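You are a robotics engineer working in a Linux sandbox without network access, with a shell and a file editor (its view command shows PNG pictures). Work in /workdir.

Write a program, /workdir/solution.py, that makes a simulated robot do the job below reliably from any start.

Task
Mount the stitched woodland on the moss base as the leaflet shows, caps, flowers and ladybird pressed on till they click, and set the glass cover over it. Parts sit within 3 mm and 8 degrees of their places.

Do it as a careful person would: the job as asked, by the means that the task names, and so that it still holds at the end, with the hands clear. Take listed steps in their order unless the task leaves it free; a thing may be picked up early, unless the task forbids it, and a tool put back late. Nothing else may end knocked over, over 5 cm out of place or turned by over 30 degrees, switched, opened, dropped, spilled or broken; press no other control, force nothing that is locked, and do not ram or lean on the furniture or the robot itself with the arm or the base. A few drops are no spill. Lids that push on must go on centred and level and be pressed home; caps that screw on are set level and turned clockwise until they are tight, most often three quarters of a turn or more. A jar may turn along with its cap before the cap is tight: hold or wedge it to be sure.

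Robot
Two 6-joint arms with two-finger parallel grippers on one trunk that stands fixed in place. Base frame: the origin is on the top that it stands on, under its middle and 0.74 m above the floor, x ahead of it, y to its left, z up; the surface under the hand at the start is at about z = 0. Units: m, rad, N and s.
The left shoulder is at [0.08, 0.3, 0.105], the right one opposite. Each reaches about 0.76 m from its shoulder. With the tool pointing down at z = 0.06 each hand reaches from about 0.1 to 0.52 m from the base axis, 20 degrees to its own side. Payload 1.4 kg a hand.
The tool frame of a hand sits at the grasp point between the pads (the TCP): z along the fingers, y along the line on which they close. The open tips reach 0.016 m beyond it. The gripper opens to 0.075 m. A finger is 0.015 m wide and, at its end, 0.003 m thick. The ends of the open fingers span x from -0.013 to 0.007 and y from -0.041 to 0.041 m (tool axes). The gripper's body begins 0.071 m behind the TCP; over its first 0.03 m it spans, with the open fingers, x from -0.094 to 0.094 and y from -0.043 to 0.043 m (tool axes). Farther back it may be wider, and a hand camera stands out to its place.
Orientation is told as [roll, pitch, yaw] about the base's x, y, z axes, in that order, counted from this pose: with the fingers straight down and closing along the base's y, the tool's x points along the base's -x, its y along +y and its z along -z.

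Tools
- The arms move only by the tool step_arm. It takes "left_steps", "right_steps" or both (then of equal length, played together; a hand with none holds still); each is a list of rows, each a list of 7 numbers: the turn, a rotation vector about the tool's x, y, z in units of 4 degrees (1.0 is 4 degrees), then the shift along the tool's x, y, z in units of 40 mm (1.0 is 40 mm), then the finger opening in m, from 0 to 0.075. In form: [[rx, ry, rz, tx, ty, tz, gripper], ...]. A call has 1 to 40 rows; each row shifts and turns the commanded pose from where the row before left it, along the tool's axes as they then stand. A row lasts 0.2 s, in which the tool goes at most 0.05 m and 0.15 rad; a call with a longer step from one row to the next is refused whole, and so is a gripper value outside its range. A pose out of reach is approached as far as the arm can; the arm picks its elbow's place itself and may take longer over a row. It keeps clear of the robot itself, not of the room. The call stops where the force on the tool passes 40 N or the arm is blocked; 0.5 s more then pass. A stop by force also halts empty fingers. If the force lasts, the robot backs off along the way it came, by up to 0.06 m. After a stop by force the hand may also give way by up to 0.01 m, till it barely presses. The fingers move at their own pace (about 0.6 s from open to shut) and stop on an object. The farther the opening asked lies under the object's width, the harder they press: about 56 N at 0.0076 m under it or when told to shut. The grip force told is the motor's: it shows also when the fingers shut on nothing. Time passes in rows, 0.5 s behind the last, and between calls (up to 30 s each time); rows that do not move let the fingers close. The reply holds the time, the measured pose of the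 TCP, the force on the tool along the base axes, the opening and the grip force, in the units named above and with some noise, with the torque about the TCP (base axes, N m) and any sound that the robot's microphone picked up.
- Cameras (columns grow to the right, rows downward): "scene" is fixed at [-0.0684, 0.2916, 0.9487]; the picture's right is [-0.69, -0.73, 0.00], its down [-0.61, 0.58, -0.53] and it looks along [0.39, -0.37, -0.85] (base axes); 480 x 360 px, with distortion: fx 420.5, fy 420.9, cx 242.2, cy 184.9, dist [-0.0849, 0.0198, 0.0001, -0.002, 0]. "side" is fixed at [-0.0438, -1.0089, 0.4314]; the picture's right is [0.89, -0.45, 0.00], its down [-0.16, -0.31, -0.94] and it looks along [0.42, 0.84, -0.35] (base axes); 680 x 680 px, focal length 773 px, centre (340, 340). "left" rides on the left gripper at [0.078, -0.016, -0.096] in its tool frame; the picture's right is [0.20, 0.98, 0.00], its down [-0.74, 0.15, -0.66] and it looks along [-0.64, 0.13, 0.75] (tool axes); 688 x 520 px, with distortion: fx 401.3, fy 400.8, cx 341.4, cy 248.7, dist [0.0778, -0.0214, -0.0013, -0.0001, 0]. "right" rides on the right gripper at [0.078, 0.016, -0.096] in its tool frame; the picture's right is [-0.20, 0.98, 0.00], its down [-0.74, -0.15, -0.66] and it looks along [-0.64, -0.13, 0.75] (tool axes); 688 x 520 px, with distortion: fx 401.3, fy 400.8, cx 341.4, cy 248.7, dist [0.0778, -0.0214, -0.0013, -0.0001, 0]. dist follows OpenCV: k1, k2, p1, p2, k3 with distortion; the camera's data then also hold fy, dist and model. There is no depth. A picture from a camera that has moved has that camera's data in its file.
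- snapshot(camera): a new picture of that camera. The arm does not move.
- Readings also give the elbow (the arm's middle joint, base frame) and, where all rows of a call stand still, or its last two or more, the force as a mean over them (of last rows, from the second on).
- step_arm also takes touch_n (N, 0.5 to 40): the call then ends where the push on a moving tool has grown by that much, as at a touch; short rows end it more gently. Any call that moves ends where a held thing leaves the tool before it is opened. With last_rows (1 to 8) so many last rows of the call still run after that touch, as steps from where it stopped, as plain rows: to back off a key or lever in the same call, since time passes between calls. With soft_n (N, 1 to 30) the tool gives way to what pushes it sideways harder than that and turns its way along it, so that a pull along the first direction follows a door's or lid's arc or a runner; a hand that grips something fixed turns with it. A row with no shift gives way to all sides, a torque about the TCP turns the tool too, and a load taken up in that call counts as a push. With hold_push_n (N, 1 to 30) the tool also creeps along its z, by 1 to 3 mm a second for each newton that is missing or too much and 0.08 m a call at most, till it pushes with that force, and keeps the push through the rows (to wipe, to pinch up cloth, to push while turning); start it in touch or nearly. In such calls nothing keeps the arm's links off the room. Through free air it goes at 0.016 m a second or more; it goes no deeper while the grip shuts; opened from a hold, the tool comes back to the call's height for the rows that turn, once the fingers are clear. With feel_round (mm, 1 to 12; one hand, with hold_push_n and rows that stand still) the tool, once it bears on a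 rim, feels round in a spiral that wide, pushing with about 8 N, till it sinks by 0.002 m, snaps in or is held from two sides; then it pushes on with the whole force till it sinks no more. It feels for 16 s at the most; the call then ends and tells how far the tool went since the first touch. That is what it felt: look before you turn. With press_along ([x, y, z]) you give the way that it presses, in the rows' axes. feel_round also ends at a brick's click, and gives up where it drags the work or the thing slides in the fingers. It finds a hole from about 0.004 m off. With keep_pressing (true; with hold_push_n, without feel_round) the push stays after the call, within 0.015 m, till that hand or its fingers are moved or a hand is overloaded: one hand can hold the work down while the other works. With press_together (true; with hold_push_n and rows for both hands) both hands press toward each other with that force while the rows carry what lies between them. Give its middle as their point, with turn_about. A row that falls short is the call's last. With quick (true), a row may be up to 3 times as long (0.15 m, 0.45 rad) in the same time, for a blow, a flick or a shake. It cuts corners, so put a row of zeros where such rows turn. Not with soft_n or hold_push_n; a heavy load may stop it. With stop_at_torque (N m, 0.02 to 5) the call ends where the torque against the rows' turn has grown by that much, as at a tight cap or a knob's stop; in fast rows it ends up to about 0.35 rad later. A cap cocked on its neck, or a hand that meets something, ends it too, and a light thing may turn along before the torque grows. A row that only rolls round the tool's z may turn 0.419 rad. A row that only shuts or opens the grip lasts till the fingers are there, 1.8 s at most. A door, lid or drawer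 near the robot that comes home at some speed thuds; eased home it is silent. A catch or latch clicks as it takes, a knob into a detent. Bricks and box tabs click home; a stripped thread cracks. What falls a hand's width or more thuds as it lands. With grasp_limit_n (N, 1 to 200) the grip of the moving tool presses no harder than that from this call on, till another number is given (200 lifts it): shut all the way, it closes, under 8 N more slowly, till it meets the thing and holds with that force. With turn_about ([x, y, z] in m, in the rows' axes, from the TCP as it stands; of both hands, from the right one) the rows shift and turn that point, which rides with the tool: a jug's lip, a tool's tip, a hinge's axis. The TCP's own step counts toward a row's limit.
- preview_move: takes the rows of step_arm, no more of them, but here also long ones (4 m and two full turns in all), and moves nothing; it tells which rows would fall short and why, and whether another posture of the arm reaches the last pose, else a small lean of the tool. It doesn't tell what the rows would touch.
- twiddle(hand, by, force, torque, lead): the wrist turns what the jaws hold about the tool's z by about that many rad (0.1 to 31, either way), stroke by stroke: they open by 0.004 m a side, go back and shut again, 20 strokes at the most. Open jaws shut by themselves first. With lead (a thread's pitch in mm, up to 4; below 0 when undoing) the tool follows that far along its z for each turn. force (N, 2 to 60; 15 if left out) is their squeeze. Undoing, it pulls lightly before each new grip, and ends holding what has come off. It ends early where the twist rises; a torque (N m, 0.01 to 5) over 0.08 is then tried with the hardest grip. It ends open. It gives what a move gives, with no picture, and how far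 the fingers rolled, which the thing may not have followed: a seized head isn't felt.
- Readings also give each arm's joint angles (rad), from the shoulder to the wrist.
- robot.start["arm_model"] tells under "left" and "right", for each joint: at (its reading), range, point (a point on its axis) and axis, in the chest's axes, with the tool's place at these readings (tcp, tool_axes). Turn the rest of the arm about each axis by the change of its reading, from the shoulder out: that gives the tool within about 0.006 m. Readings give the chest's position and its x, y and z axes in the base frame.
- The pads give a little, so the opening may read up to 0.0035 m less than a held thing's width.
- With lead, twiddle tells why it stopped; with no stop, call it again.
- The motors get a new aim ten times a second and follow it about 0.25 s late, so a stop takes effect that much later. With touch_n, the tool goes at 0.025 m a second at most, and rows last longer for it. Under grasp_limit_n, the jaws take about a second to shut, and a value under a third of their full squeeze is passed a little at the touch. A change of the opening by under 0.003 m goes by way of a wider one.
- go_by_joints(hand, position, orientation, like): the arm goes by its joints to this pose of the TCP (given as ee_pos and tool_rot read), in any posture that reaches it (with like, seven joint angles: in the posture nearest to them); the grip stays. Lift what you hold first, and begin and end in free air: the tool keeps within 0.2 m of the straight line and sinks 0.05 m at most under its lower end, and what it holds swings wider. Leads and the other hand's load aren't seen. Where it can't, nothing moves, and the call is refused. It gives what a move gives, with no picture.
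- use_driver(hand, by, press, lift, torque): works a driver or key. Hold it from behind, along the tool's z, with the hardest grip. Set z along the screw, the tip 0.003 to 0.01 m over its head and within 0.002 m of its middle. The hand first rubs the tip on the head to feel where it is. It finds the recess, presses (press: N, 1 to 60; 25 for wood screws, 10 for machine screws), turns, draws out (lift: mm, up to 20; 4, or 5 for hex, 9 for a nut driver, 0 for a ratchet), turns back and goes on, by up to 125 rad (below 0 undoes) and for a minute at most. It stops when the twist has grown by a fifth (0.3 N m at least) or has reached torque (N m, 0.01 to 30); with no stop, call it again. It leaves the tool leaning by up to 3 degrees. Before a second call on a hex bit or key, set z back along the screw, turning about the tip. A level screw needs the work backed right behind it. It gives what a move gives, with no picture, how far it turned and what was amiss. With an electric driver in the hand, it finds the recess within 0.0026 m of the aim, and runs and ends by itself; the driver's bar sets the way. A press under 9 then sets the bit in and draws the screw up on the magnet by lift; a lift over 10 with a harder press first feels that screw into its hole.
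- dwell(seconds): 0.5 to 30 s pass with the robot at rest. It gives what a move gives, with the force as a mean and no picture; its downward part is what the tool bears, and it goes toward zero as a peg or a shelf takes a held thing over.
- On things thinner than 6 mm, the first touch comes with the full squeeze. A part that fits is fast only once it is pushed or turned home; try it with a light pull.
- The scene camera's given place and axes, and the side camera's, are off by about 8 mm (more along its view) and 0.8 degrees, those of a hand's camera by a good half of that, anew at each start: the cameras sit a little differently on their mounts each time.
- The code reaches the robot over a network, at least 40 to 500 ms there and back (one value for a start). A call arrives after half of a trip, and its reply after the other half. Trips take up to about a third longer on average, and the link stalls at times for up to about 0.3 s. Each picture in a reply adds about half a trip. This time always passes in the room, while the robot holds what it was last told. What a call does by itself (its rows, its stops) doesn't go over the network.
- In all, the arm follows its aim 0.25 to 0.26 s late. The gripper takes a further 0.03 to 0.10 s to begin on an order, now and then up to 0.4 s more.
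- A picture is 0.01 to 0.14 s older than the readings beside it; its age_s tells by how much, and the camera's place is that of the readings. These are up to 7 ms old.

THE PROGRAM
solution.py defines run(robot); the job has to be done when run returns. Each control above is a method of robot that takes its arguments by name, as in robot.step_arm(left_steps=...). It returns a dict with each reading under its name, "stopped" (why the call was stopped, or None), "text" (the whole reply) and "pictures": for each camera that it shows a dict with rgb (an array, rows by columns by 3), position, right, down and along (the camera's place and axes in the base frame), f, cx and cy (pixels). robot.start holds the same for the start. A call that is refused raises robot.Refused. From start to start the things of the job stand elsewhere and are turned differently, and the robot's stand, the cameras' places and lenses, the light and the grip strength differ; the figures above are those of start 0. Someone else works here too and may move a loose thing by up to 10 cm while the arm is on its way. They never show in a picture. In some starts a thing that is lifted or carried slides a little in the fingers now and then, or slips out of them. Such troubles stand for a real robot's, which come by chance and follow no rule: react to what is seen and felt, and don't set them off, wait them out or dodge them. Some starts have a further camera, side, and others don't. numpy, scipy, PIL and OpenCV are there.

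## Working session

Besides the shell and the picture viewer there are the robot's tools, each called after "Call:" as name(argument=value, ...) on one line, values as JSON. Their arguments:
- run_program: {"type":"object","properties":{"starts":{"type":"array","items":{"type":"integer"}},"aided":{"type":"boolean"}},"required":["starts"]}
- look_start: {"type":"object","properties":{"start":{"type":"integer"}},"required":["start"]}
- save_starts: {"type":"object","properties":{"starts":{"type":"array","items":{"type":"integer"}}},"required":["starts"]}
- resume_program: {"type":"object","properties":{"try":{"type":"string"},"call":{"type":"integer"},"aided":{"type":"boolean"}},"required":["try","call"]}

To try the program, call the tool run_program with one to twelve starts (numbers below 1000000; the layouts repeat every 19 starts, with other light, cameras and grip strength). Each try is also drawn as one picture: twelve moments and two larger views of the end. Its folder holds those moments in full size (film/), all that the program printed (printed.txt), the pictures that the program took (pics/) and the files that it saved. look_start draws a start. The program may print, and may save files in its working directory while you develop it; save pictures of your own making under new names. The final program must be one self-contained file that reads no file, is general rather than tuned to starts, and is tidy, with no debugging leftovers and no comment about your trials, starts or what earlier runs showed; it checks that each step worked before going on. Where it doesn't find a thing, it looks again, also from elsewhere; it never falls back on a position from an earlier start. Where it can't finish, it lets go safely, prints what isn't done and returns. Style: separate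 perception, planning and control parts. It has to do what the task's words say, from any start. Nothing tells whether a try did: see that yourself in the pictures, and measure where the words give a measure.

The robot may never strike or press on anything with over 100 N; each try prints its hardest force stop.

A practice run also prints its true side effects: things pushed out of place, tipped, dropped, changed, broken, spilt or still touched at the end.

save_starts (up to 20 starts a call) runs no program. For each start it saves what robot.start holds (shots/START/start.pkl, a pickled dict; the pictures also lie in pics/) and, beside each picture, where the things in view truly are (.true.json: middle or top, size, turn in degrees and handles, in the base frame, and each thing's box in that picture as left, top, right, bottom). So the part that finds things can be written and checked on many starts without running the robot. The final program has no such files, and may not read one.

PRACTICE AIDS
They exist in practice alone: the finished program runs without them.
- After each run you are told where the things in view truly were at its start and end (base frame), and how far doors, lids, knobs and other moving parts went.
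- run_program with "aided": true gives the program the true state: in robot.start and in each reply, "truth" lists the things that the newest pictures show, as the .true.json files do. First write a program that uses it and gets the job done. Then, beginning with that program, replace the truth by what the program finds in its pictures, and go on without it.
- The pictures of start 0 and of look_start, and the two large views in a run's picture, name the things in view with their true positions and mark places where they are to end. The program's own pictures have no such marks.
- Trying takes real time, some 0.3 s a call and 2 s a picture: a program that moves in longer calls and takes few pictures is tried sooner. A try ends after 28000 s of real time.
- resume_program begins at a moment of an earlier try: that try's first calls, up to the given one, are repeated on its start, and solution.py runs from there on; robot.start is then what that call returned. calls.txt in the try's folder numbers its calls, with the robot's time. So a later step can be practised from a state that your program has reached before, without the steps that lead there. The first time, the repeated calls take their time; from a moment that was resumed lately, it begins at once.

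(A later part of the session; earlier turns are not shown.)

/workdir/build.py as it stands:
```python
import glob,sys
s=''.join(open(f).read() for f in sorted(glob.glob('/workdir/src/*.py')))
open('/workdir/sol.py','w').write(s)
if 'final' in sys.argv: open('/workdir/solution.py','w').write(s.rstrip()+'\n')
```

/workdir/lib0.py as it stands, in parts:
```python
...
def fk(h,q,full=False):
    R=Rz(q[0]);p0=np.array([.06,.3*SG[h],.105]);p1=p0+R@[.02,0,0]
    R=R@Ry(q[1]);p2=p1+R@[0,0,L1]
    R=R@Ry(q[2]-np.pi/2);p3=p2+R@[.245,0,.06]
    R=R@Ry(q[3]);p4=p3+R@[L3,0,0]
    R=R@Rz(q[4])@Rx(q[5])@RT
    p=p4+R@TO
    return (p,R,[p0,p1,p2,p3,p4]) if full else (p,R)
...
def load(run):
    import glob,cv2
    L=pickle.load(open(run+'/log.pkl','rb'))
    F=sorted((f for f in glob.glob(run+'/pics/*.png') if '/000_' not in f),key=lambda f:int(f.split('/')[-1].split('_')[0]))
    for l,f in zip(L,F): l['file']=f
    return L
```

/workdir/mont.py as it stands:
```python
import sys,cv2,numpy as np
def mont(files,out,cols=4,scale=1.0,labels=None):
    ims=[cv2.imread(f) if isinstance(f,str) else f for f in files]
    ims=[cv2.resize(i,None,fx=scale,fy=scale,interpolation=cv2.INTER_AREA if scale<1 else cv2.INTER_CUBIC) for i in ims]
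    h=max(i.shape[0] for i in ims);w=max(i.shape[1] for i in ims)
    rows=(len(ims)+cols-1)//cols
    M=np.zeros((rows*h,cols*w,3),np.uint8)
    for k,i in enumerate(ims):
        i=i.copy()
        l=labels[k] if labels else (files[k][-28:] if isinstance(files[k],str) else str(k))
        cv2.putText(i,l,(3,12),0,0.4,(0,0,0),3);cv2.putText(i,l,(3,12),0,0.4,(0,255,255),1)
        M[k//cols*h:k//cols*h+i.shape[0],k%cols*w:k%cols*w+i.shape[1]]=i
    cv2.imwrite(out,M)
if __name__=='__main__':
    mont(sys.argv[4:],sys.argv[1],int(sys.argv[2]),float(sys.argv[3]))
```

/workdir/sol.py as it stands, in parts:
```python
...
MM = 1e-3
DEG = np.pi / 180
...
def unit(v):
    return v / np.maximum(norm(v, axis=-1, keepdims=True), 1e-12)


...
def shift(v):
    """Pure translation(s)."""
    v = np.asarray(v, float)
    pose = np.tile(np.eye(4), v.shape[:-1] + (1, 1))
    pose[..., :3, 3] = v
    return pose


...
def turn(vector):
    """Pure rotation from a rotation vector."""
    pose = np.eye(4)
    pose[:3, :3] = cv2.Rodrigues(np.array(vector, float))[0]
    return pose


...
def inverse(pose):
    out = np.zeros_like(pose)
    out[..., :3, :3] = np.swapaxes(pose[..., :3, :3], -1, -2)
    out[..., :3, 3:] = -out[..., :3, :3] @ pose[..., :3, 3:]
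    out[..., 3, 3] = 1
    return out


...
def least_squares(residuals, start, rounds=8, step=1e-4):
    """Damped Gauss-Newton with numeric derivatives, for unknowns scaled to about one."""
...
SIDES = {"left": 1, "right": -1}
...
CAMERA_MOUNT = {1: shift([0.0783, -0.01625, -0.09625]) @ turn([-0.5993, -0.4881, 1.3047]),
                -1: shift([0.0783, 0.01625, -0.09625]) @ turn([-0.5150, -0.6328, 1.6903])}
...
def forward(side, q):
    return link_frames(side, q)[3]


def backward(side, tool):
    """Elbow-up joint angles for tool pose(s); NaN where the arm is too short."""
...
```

View /workdir/v/a.png

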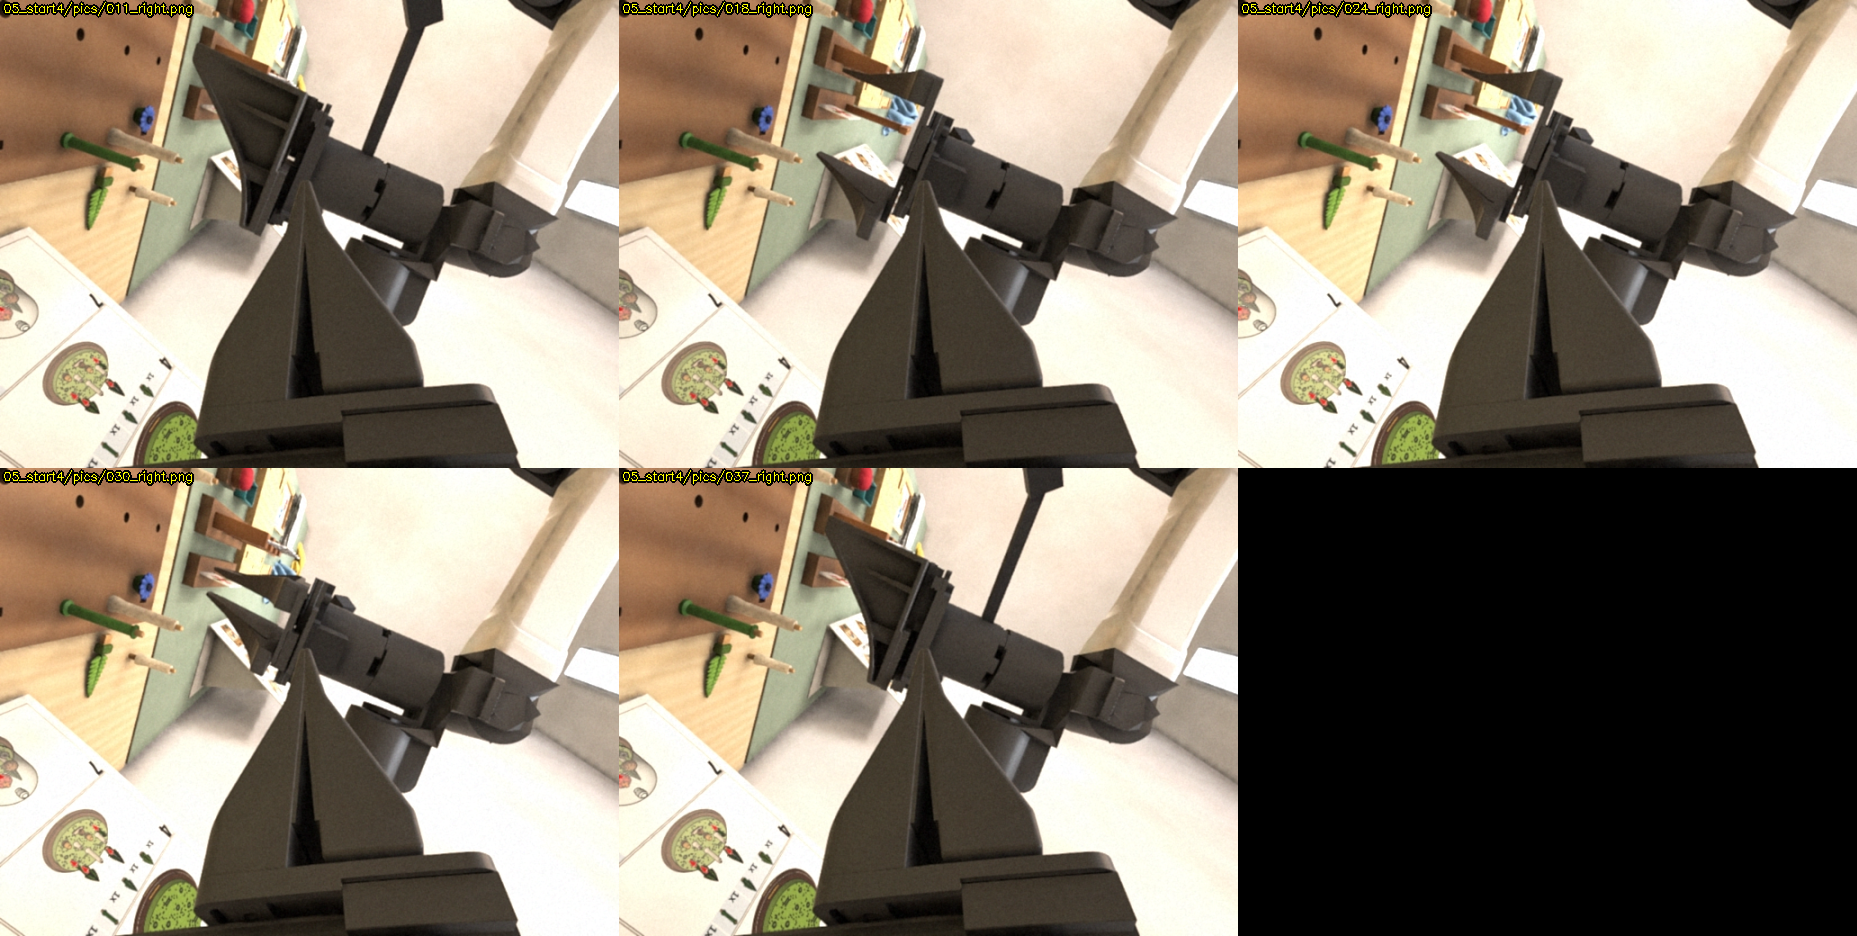

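View /workdir/v/b.png

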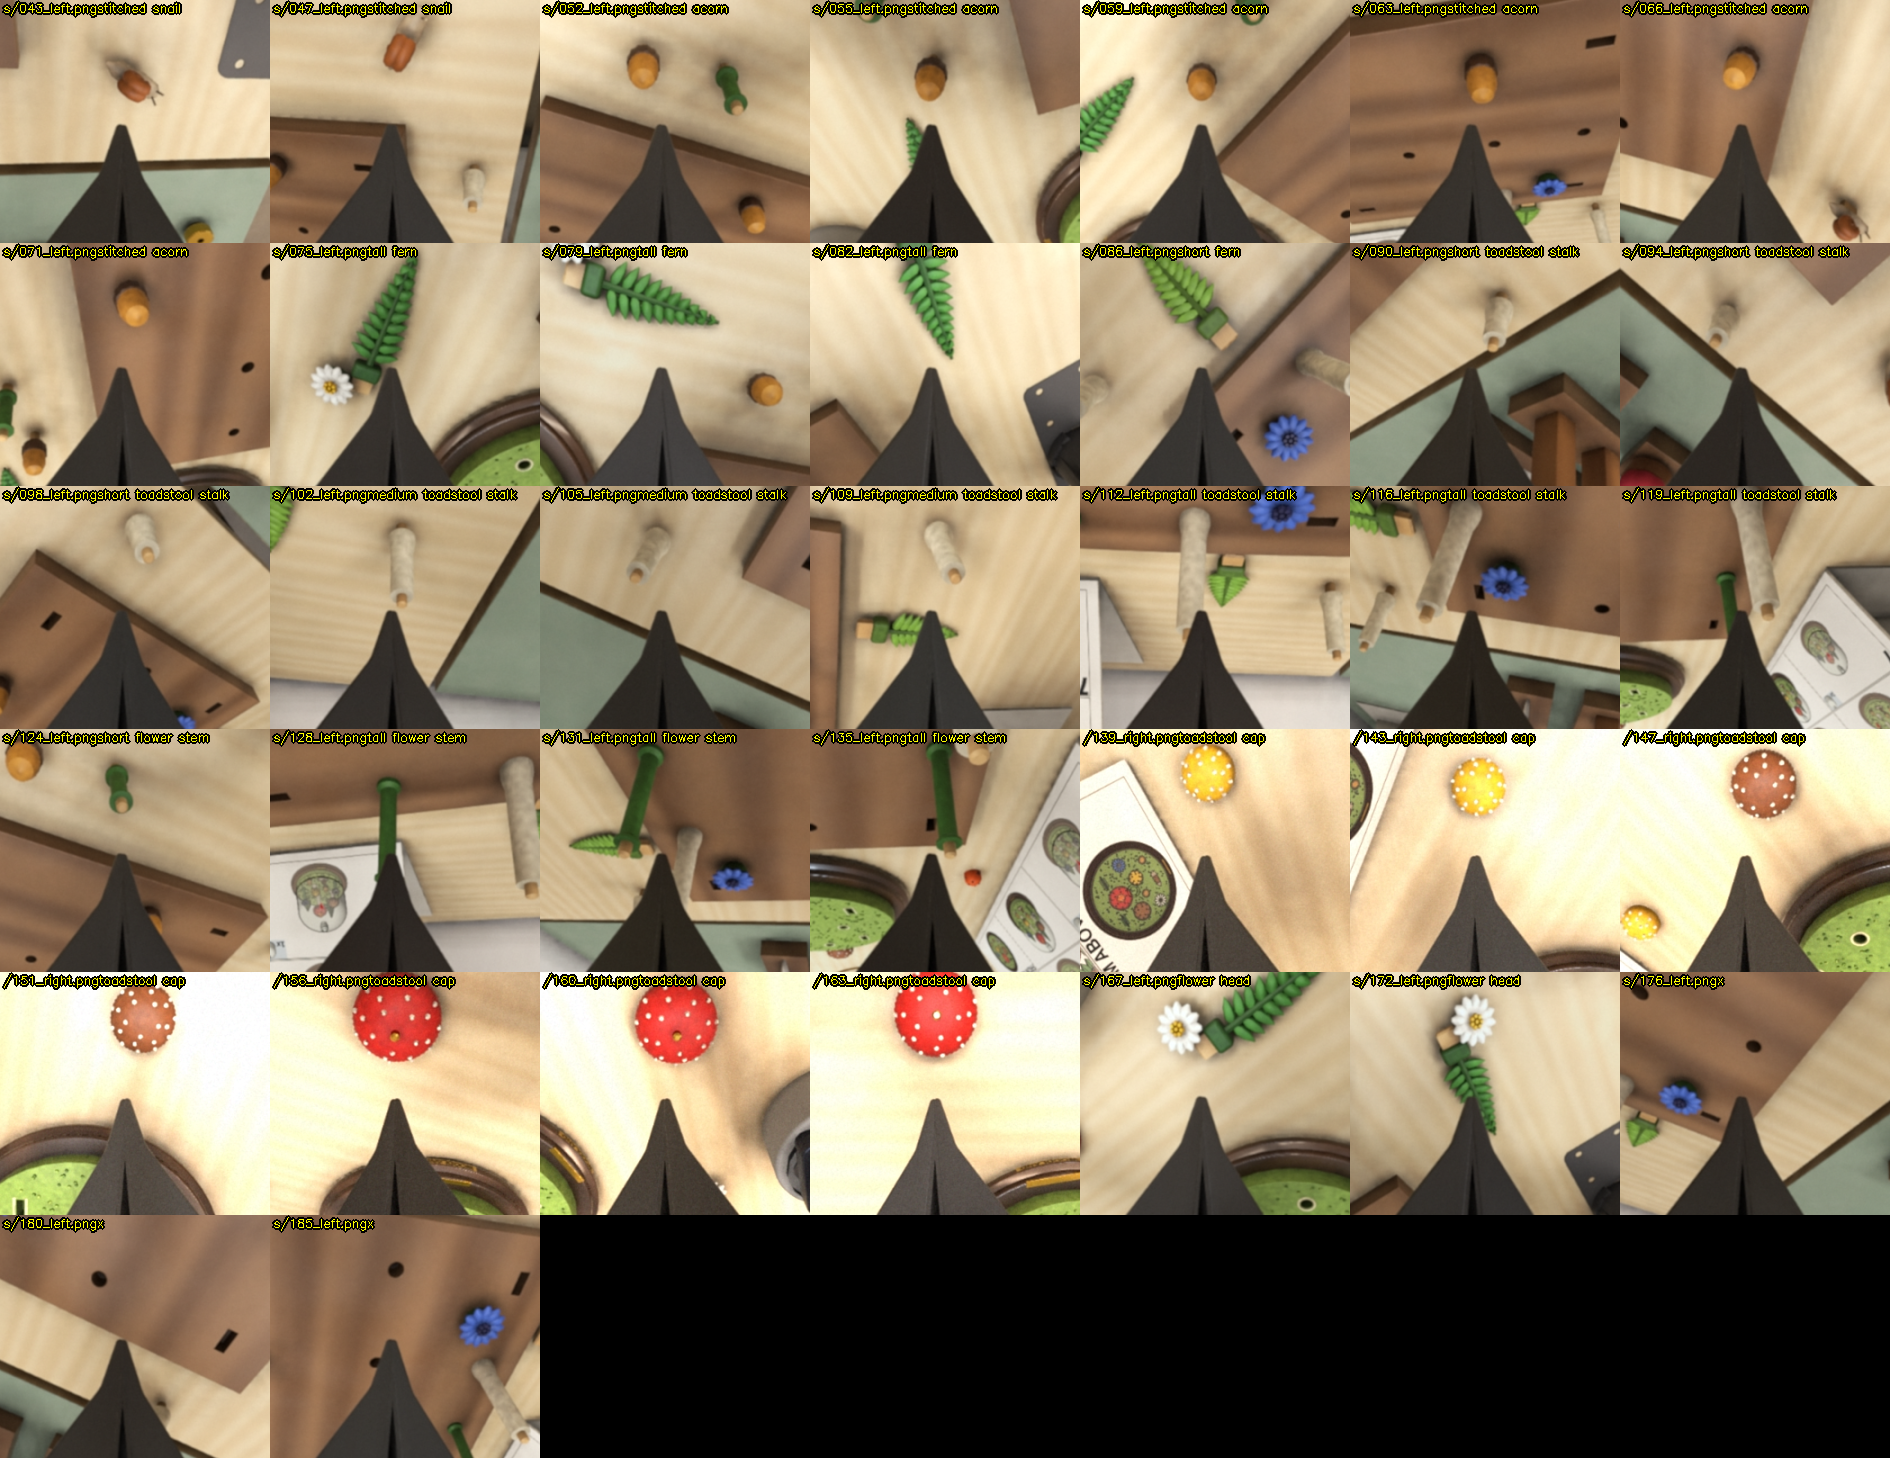

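```bash
cd /workdir && cat vis0.py | head -0; python3 -c "
from lib0 import *
from mont import mont
import cv2
L=load('runs/006_start7')
print(L[0]['cam']); print(L[0]['r'])
G=[l for l in L if l['tag']=='grip']
print([(l['h'],l['r'][l['h']+'_width']) for l in G])
L=load('runs/004_start4')
G2=[l for l in L if l['tag']=='grip' and l['h']=='left']
mont([l['file'] for l in G2],'v/a.png',2,1.3)
"
```

```text
{'position': array([0.1218, 0.2823, 0.4497]), 'right': array([-0.0104,  0.9776, -0.2102]), 'down': array([-0.5734,  0.1664,  0.8022]), 'along': array([0.8193, 0.1288, 0.5589]), 'f': 401.3, 'cx': 341.4, 'cy': 248.7, 'fy': 400.8, 'dist': array([ 0.0778, -0.0214, -0.0013, -0.0001,  0.    ]), 'model': 'radial', 'age_s': 0.032}
{'stopped': None, 'clock': 2.6, 'left_ee_pos': [0.2252, 0.2976, 0.5175], 'left_tool_rot': [-0.094, -1.466, 0.082], 'left_contact_force': [-0.5, 0.7, 0.7], 'left_mean force': [0.15, -0.2, 0.3], 'left_moment': [-0.03, -0.04, -0.04], 'left_width': 0.0749, 'left_grasp_force': 0.1, 'left_joint angles': [0.012, -0.497, 0.0, 0.885, 1.29, 1.571, 0.01], 'left_elbow': [-0.0459, 0.301, 0.337], 'right_ee_pos': [0.3978, -0.294, 0.1248], 'right_tool_rot': [0.012, 0.01, -0.002], 'right_contact_force': [0.7, 0.3, 1.1], 'right_mean force': [0.09, -0.06, 0.12], 'right_moment': [0.0, 0.01, 0.02], 'right_width': 0.0749, 'right_grasp_force': 0.0, 'right_joint angles': [0.01, 0.442, 0.0, 1.285, 1.424, 1.559, 0.012], 'right_elbow': [0.193, -0.299, 0.344], 'chest position': [0.0001, -0.0, 0.1051], 'chest axes': [[1.0, 0.0, 0.0], [0.0, 1.0, 0.0], [0.0, 0.0, 1.0]], 'truth': [{'name': 'moss base', 'centre': [0.301, -0.058, 0.017], 'size': [0.212, 0.212, 0.034], 'yaw': -84.0, 'tilt': 0, 'foot_top_z': [0.0, 0.034]}, {'name': 'stitched snail', 'centre': [0.188, 0.332, 0.007], 'size':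 [0.04, 0.014, 0.036], 'yaw': 111.0, 'tilt': 90, 'foot_top_z': [0.0, 0.014]}, {'name': 'stitched acorn', 'centre': [0.093, 0.031, 0.021], 'size': [0.02, 0.02, 0.042], 'yaw': 144.0, 'tilt': 0, 'foot_top_z': [0.0, 0.042]}, {'name': 'stitched acorn', 'centre': [0.145, 0.345, 0.01], 'size': [0.02, 0.02, 0.042], 'yaw': -126.0, 'tilt': 90, 'foot_top_z': [-0.003, 0.022]}, {'name': 'tall fern', 'centre': [0.569, 0.261, 0.005], 'size': [0.033, 0.012, 0.099], 'yaw': -14.0, 'tilt': 93, 'foot_top_z': [-0.003, 0.013]}, {'name': 'short fern', 'centre': [0.191, 0.248, 0.005], 'size': [0.033, 0.012, 0.081], 'yaw': -36.0, 'tilt': 93, 'foot_top_z': [-0.003, 0.013]}, {'name': 'short toadstool stalk', 'centre': [0.234, 0.43, 0.023], 'size': [0.017, 0.017, 0.045], 'yaw': -50.0, 'tilt': 0, 'foot_top_z': [0.0, 0.045]}, {'name': 'medium toadstool stalk', 'centre': [0.263, 0.093, 0.033], 'size': [0.017, 0.017, 0.065], 'yaw': -47.0, 'tilt': 0, 'foot_top_z': [0.0, 0.065]}, {'name': 'tall toadstool stalk', 'centre': [0.421, 0.29, 0.05], 'size': [0.017, 0.017, 0.087], 'yaw': -90.0, 'tilt': 0, 'foot_top_z': [0.006, 0.093]}, {'name': 'short flower stem', 'centre': [0.153, 0.374, 0.027], 'size': [0.014, 0.014, 0.053], 'yaw': 55.0, 'tilt': 0, 'foot_top_z': [0.0, 0.053]}, {'name': 'tall flower stem', 'centre': [0.421, 0.22, 0.046], 'size': [0.014, 0.014, 0.079], 'yaw': -90.0, 'tilt': 0, 'foot_top_z': [0.006, 0.085]}, {'name': 'glass cover', 'centre': [0.263, -0.444, 0.091], 'size': [0.19, 0.19, 0.181], 'yaw': 88.0, 'tilt': 0, 'foot_top_z': [0.0, 0.181]}, {'name': 'toadstool cap', 'centre': [0.159, -0.218, 0.009], 'size': [0.034, 0.034, 0.018], 'yaw': 176.0, 'tilt': 0, 'foot_top_z': [0.0, 0.018]}, {'name': 'toadstool cap', 'centre': [0.447, -0.254, 0.01], 'size': [0.042, 0.042, 0.02], 'yaw': -91.0, 'tilt':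 0, 'foot_top_z': [0.0, 0.02]}, {'name': 'toadstool cap', 'centre': [0.078, -0.15, 0.014], 'size': [0.052, 0.052, 0.027], 'yaw': 97.0, 'tilt': 0, 'foot_top_z': [0.0, 0.027]}, {'name': 'flower head', 'centre': [0.14, 0.267, 0.009], 'size': [0.03, 0.03, 0.017], 'yaw': 106.0, 'tilt': 0, 'foot_top_z': [0.0, 0.017]}]}
[('left', 0.0749), ('right', 0.0749)]
```

View /workdir/v/a.png

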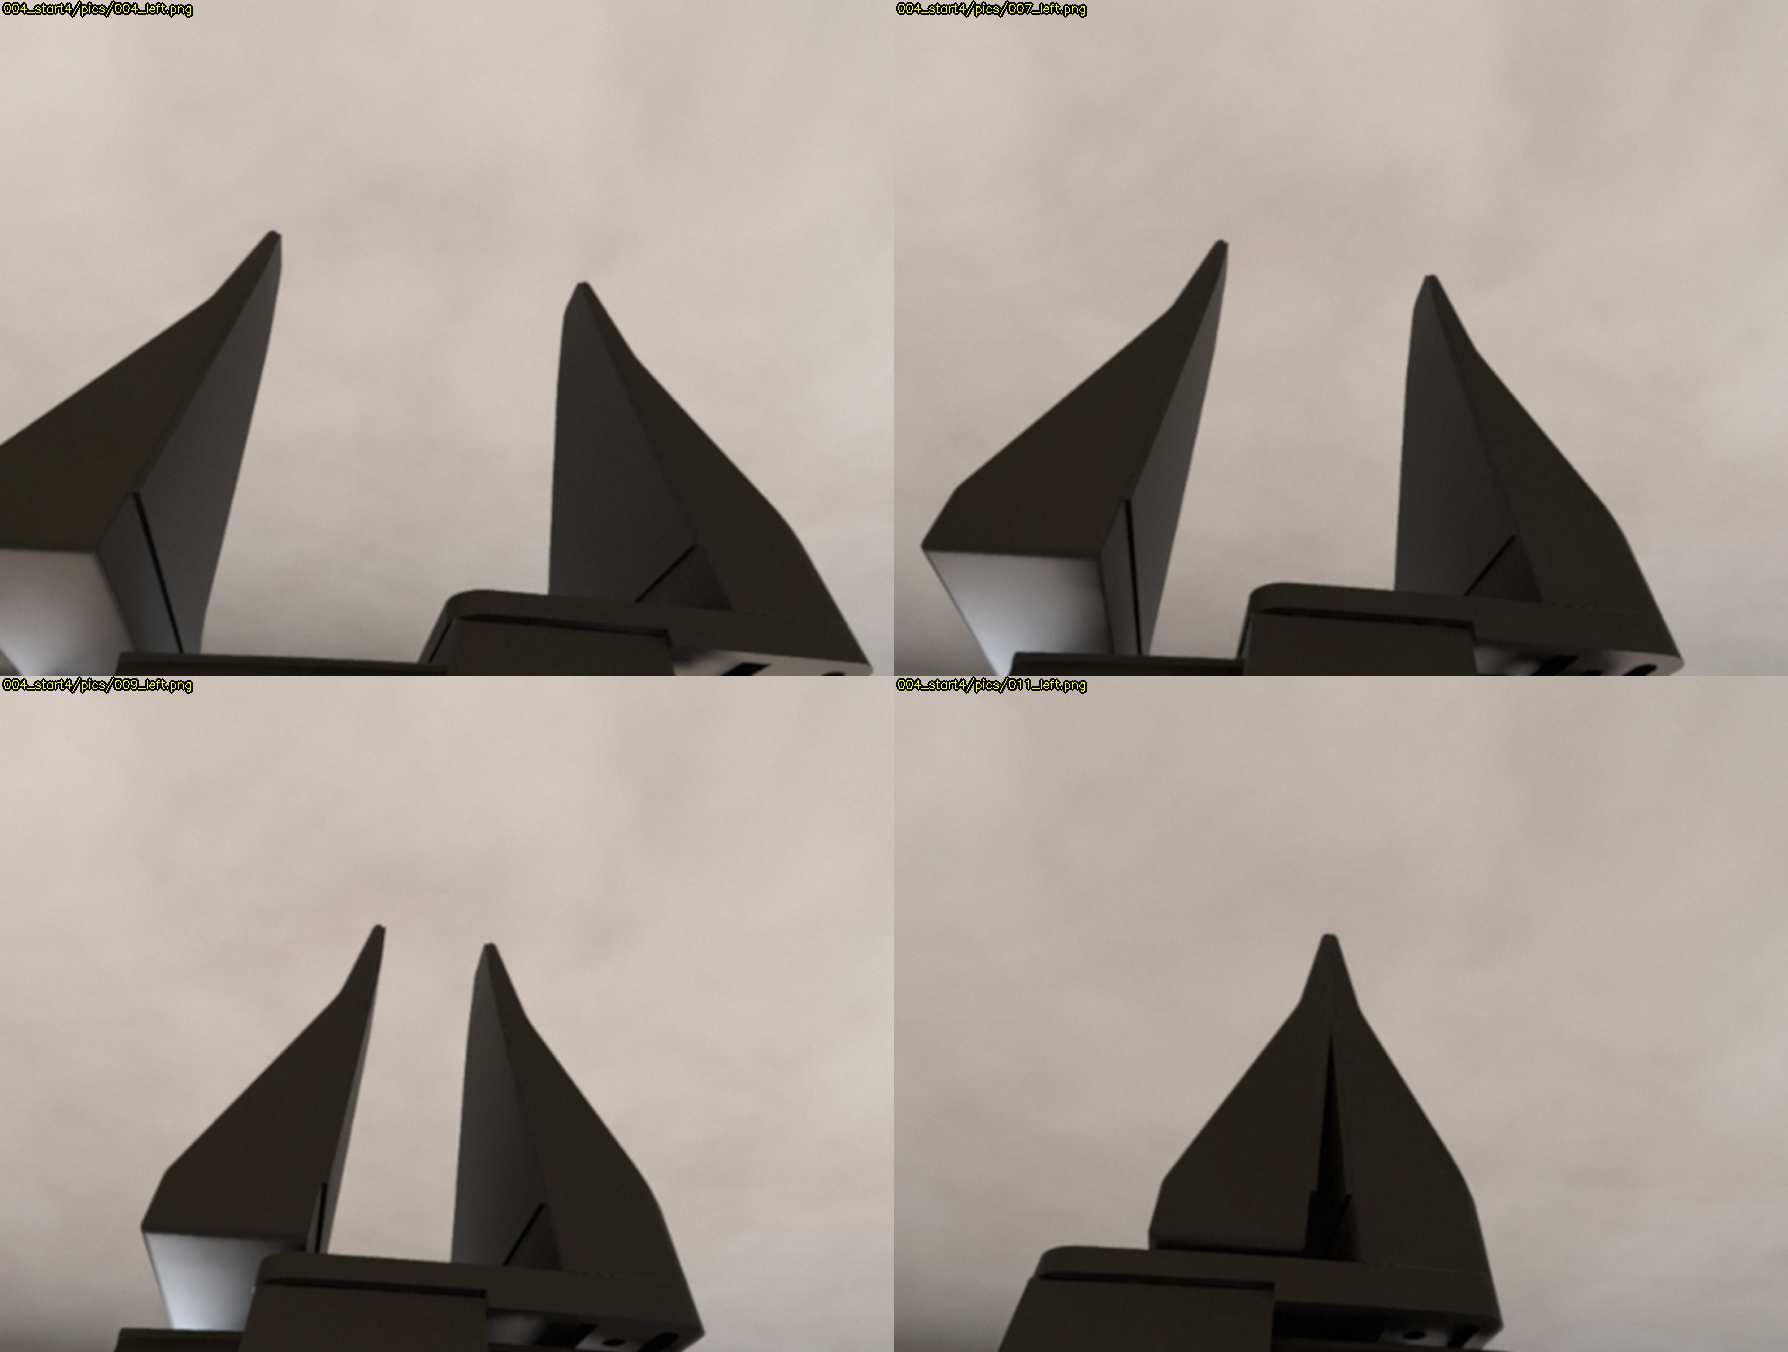

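```bash
cd /workdir && cat > src/40_views.py <<'EOF'
# =============================================================================================
# Perception: pictures
# =============================================================================================

class View:
    """A picture of a hand's camera, with the motors' angles and the camera's estimated pose."""

    def __init__(self, hand, picture, opening, play=0.0):
        self.hand, self.opening, self.rgb = hand, opening, picture["rgb"]
        self.focal = np.array([picture["f"], picture.get("fy", picture["f"])])
        self.centre = np.array([picture["cx"], picture["cy"]])
        self.distortion = np.array(picture.get("dist", np.zeros(5)), float)
        u, _, vt = np.linalg.svd(np.array([picture[k] for k in ("right", "down", "along")]).T)
        self.pose = shift(picture["position"])
        self.pose[:3, :3] = u @ vt
        self.q = backward(SIDES[hand], self.pose @ inverse(CAMERA_MOUNT[SIDES[hand]])) + play

    @property
    def eye(self):
        return self.pose[:3, 3]

    def project(self, points, pose=None):
        """Pixels at which world points appear."""
        pose = self.pose if pose is None else pose
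        local = (points - pose[:3, 3]) @ pose[:3, :3]
        flat = local[..., :2] / np.maximum(local[..., 2:], 5 * MM)
        k1, k2, p1, p2 = self.distortion[:4]
        r2 = np.minimum(np.sum(flat ** 2, -1, keepdims=True), 2.0)
        tangential = np.array([p2, p1])
        gain = 1 + r2 * (k1 + k2 * r2) + 2 * (flat @ tangential)[..., None]
        return (flat * gain + r2 * tangential) * self.focal + self.centre

    def bearings(self, pixels):
        """Unit directions, in the camera's own axes, of the rays through (n, 2) pixels."""
        flat = ((np.reshape(pixels, (-1, 1, 2)) - self.centre) / self.focal).astype(float)
        if not len(flat):
            return np.zeros((0, 3))
        flat = cv2.undistortPoints(flat, np.eye(3), self.distortion)[:, 0]
        return unit(np.c_[flat, np.ones(len(flat))])

    def rays(self, pixels):
        return self.bearings(pixels) @ self.pose[:3, :3].T

    def on_level(self, pixels, height):
        """Where the rays through the pixels meet a level plane."""
        rays = self.rays(pixels)
        return self.eye + rays * (height - self.eye[2]) / np.minimum(rays[:, 2:], -1e-3)

    def contains(self, pixels, border=2):
        rows, columns = self.rgb.shape[:2]
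        return np.all((pixels > border) & (pixels < np.array([columns, rows]) - 1 - border), -1)


def sample(image, pixels):
    """The image's values at a 2-D array of fractional pixels."""
    return cv2.remap(image, pixels.astype(np.float32), None, cv2.INTER_LINEAR,
                     borderMode=cv2.BORDER_REPLICATE)


def square_grid(half, pitch):
    """Points of a square raster in the plane z = 0."""
    ticks = np.arange(-round(half / pitch), round(half / pitch) + 1) * pitch
    return np.stack(np.broadcast_arrays(ticks[None], ticks[:, None], 0.0), -1)


def best_match(image, template):
    """Correlation and sub-pixel offset from the image's middle of the template's best match."""
    scores = cv2.matchTemplate(image, template, cv2.TM_CCOEFF_NORMED)
    _, best, _, (i, j) = cv2.minMaxLoc(scores)
    if not (0 < i < scores.shape[1] - 1 and 0 < j < scores.shape[0] - 1):
        return -1.0, np.zeros(2)
    before, after = scores[[j, j - 1], [i - 1, i]], scores[[j, j + 1], [i + 1, i]]
    fine = 0.5 * (before - after) / np.minimum(before - 2 * best + after, -1e-9)
    return best, np.array([i, j]) + fine - (np.array(scores.shape[::-1]) - 1) / 2


EOF
cat > t_tip.py <<'EOF'
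import sys;sys.path.insert(0,'/workdir')
from sol import *
import lib0,glob,pickle
np.set_printoptions(precision=2,suppress=True,linewidth=200)
TIP_MARK=np.array([0.001,0.0017,0.0165])
def tip_marks(opening):
    return (TIP_MARK+Y*opening/2)*np.array([[1,1,1],[1,-1,1]])
def find_finger_tips(view):
    grey=view.rgb.mean(-1).astype(np.float32)
    tips=[]
    for u,v in view.project(tip_marks(view.opening),CAMERA_MOUNT[SIDES[view.hand]]).astype(int):
        patch=cv2.resize(grey[v-60:v+60,u-60:u+60],None,fx=4,fy=4,interpolation=cv2.INTER_CUBIC)
        dark=patch<np.mean(np.percentile(patch,[2,60]))
        _,labels,stats,_=cv2.connectedComponentsWithStats(dark.astype(np.uint8))
        rows,cols=np.nonzero(labels==1+np.argmax(stats[1:,4]))
        tips.append((np.array([cols[:1600].mean(),rows[:1600].mean()])-1.5)/4+[u-60,v-60])
    return np.array(tips)
def mkview(l):
    return View(l['h'],dict(l['cam'],rgb=cv2.imread(l['file'])[...,::-1].copy()),l['r'][l['h']+'_width'])
if __name__=='__main__':
  q=np.array([.3,.4,1.2,1.,.3,.5]);p,R=lib0.fk('left',q);T=forward(1,q);print(abs(T[:3,3]-p).max(),abs(T[:3,:3]-R).max(),backward(1,T)-q)
  A=[]
  for run in sorted(glob.glob('runs/00[46]*')):
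    for l in lib0.load(run):
        if l['tag']=='grip' and l['r'][l['h']+'_width']>.04:
            v=mkview(l);t=find_finger_tips(v);M=CAMERA_MOUNT[SIDES[v.hand]]
            x=least_squares(lambda x:(v.project(tip_marks(v.opening)+x[:3]*MM,M@turn([0,0,x[3]*DEG]))-t).ravel(),np.zeros(4))
            print(run,v.hand,v.opening,x)
            if v.opening>.07: A.append(x)
  A=np.array(A);print(A.mean(0),A.std(0))
EOF
python3 build.py && python3 t_tip.py
```

```text
2.7755575615628914e-17 5.551115123125783e-17 [ 0.  0.  0. -0. -0. -0.]
runs/004_start17 left 0.075 [ 1.03  1.54 -4.3  -0.16]
runs/004_start17 left 0.0501 [ 0.84  1.63 -4.2  -0.09]
runs/004_start17 right 0.075 [-1.79 -2.15  3.75 -0.48]
runs/004_start17 right 0.0501 [-1.9  -2.19  3.71 -0.6 ]
runs/004_start2 left 0.0749 [ 3.53 -0.78 -3.93  0.47]
runs/004_start2 left 0.0499 [ 3.59 -0.78 -4.22  0.57]
runs/004_start2 right 0.0749 [ 5.74  5.72 -5.63  0.08]
runs/004_start2 right 0.0499 [ 5.74  5.69 -5.83  0.02]
runs/004_start4 left 0.0749 [ 4.07 -3.57 -4.84  0.41]
runs/004_start4 left 0.0499 [ 4.15 -3.5  -5.17  0.45]
runs/004_start4 right 0.0749 [ 1.79 -0.   -2.15  0.29]
runs/004_start4 right 0.0499 [ 1.85 -0.01 -2.42  0.19]
runs/006_start0 left 0.0751 [ 7.78 -0.91 -7.77 -0.42]
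runs/006_start0 right 0.0751 [0.59 4.74 0.18 0.18]
runs/006_start1 left 0.075 [ 3.51 -0.31 -3.72 -0.22]
runs/006_start1 right 0.075 [12.47 -0.91 -6.38  0.46]
runs/006_start11 left 0.0752 [-21.43  -5.87  41.19   3.68]
runs/006_start11 right 0.0752 [ 6.15 -3.03 -5.9   0.06]
runs/006_start12 left 0.075 [ 4.38 -2.88  5.71 -0.13]
runs/006_start12 right 0.075 [ 3.77  3.03 -6.14 -0.  ]
runs/006_start13 left 0.075 [ 2.43  2.22 -0.74  0.18]
runs/006_start13 right 0.075 [5.08 2.39 2.1  0.26]
runs/006_start14 left 0.075 [-1.95  2.78  3.67 -0.16]
runs/006_start14 right 0.075 [ 1.62  2.96 -3.53 -0.08]
runs/006_start16 left 0.075 [ 5.19 -2.16 -4.11  0.4 ]
runs/006_start16 right 0.075 [ 2.44 -1.81 -1.32  0.06]
runs/006_start18 left 0.0751 [-27.88  -5.7   43.34   1.71]
runs/006_start18 right 0.0751 [ 2.39  1.39 -0.13  0.24]
runs/006_start3 left 0.0749 [13.17 -3.75 -6.5  -0.34]
runs/006_start3 right 0.0749 [ 1.81 -0.77 -6.91 -0.19]
runs/006_start5 left 0.075 [ 5.02 -2.77  2.05  0.07]
runs/006_start5 right 0.075 [-1.06  4.74  3.88 -0.29]
runs/006_start6 left 0.075 [ 6.74 -0.16 -8.68  0.08]
runs/006_start6 right 0.075 [ 8.36  0.74 -6.9  -0.24]
runs/006_start7 left 0.0749 [ 3.34 -4.09  0.73 -0.23]
runs/006_start7 right 0.0749 [-1.38 -1.1  -5.09  0.  ]
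[ 1.9  -0.35  0.4   0.19] [ 7.97  2.99 11.84  0.76]
```

```bash
cd /workdir && python3 -c "
from lib0 import *
from mont import mont
import glob
F=[l['file'] for r in sorted(glob.glob('runs/006*')) for l in load(r) if l['tag']=='grip']
mont(F,'v/a.png',6,.4)
"
```

```text
(no output)
```

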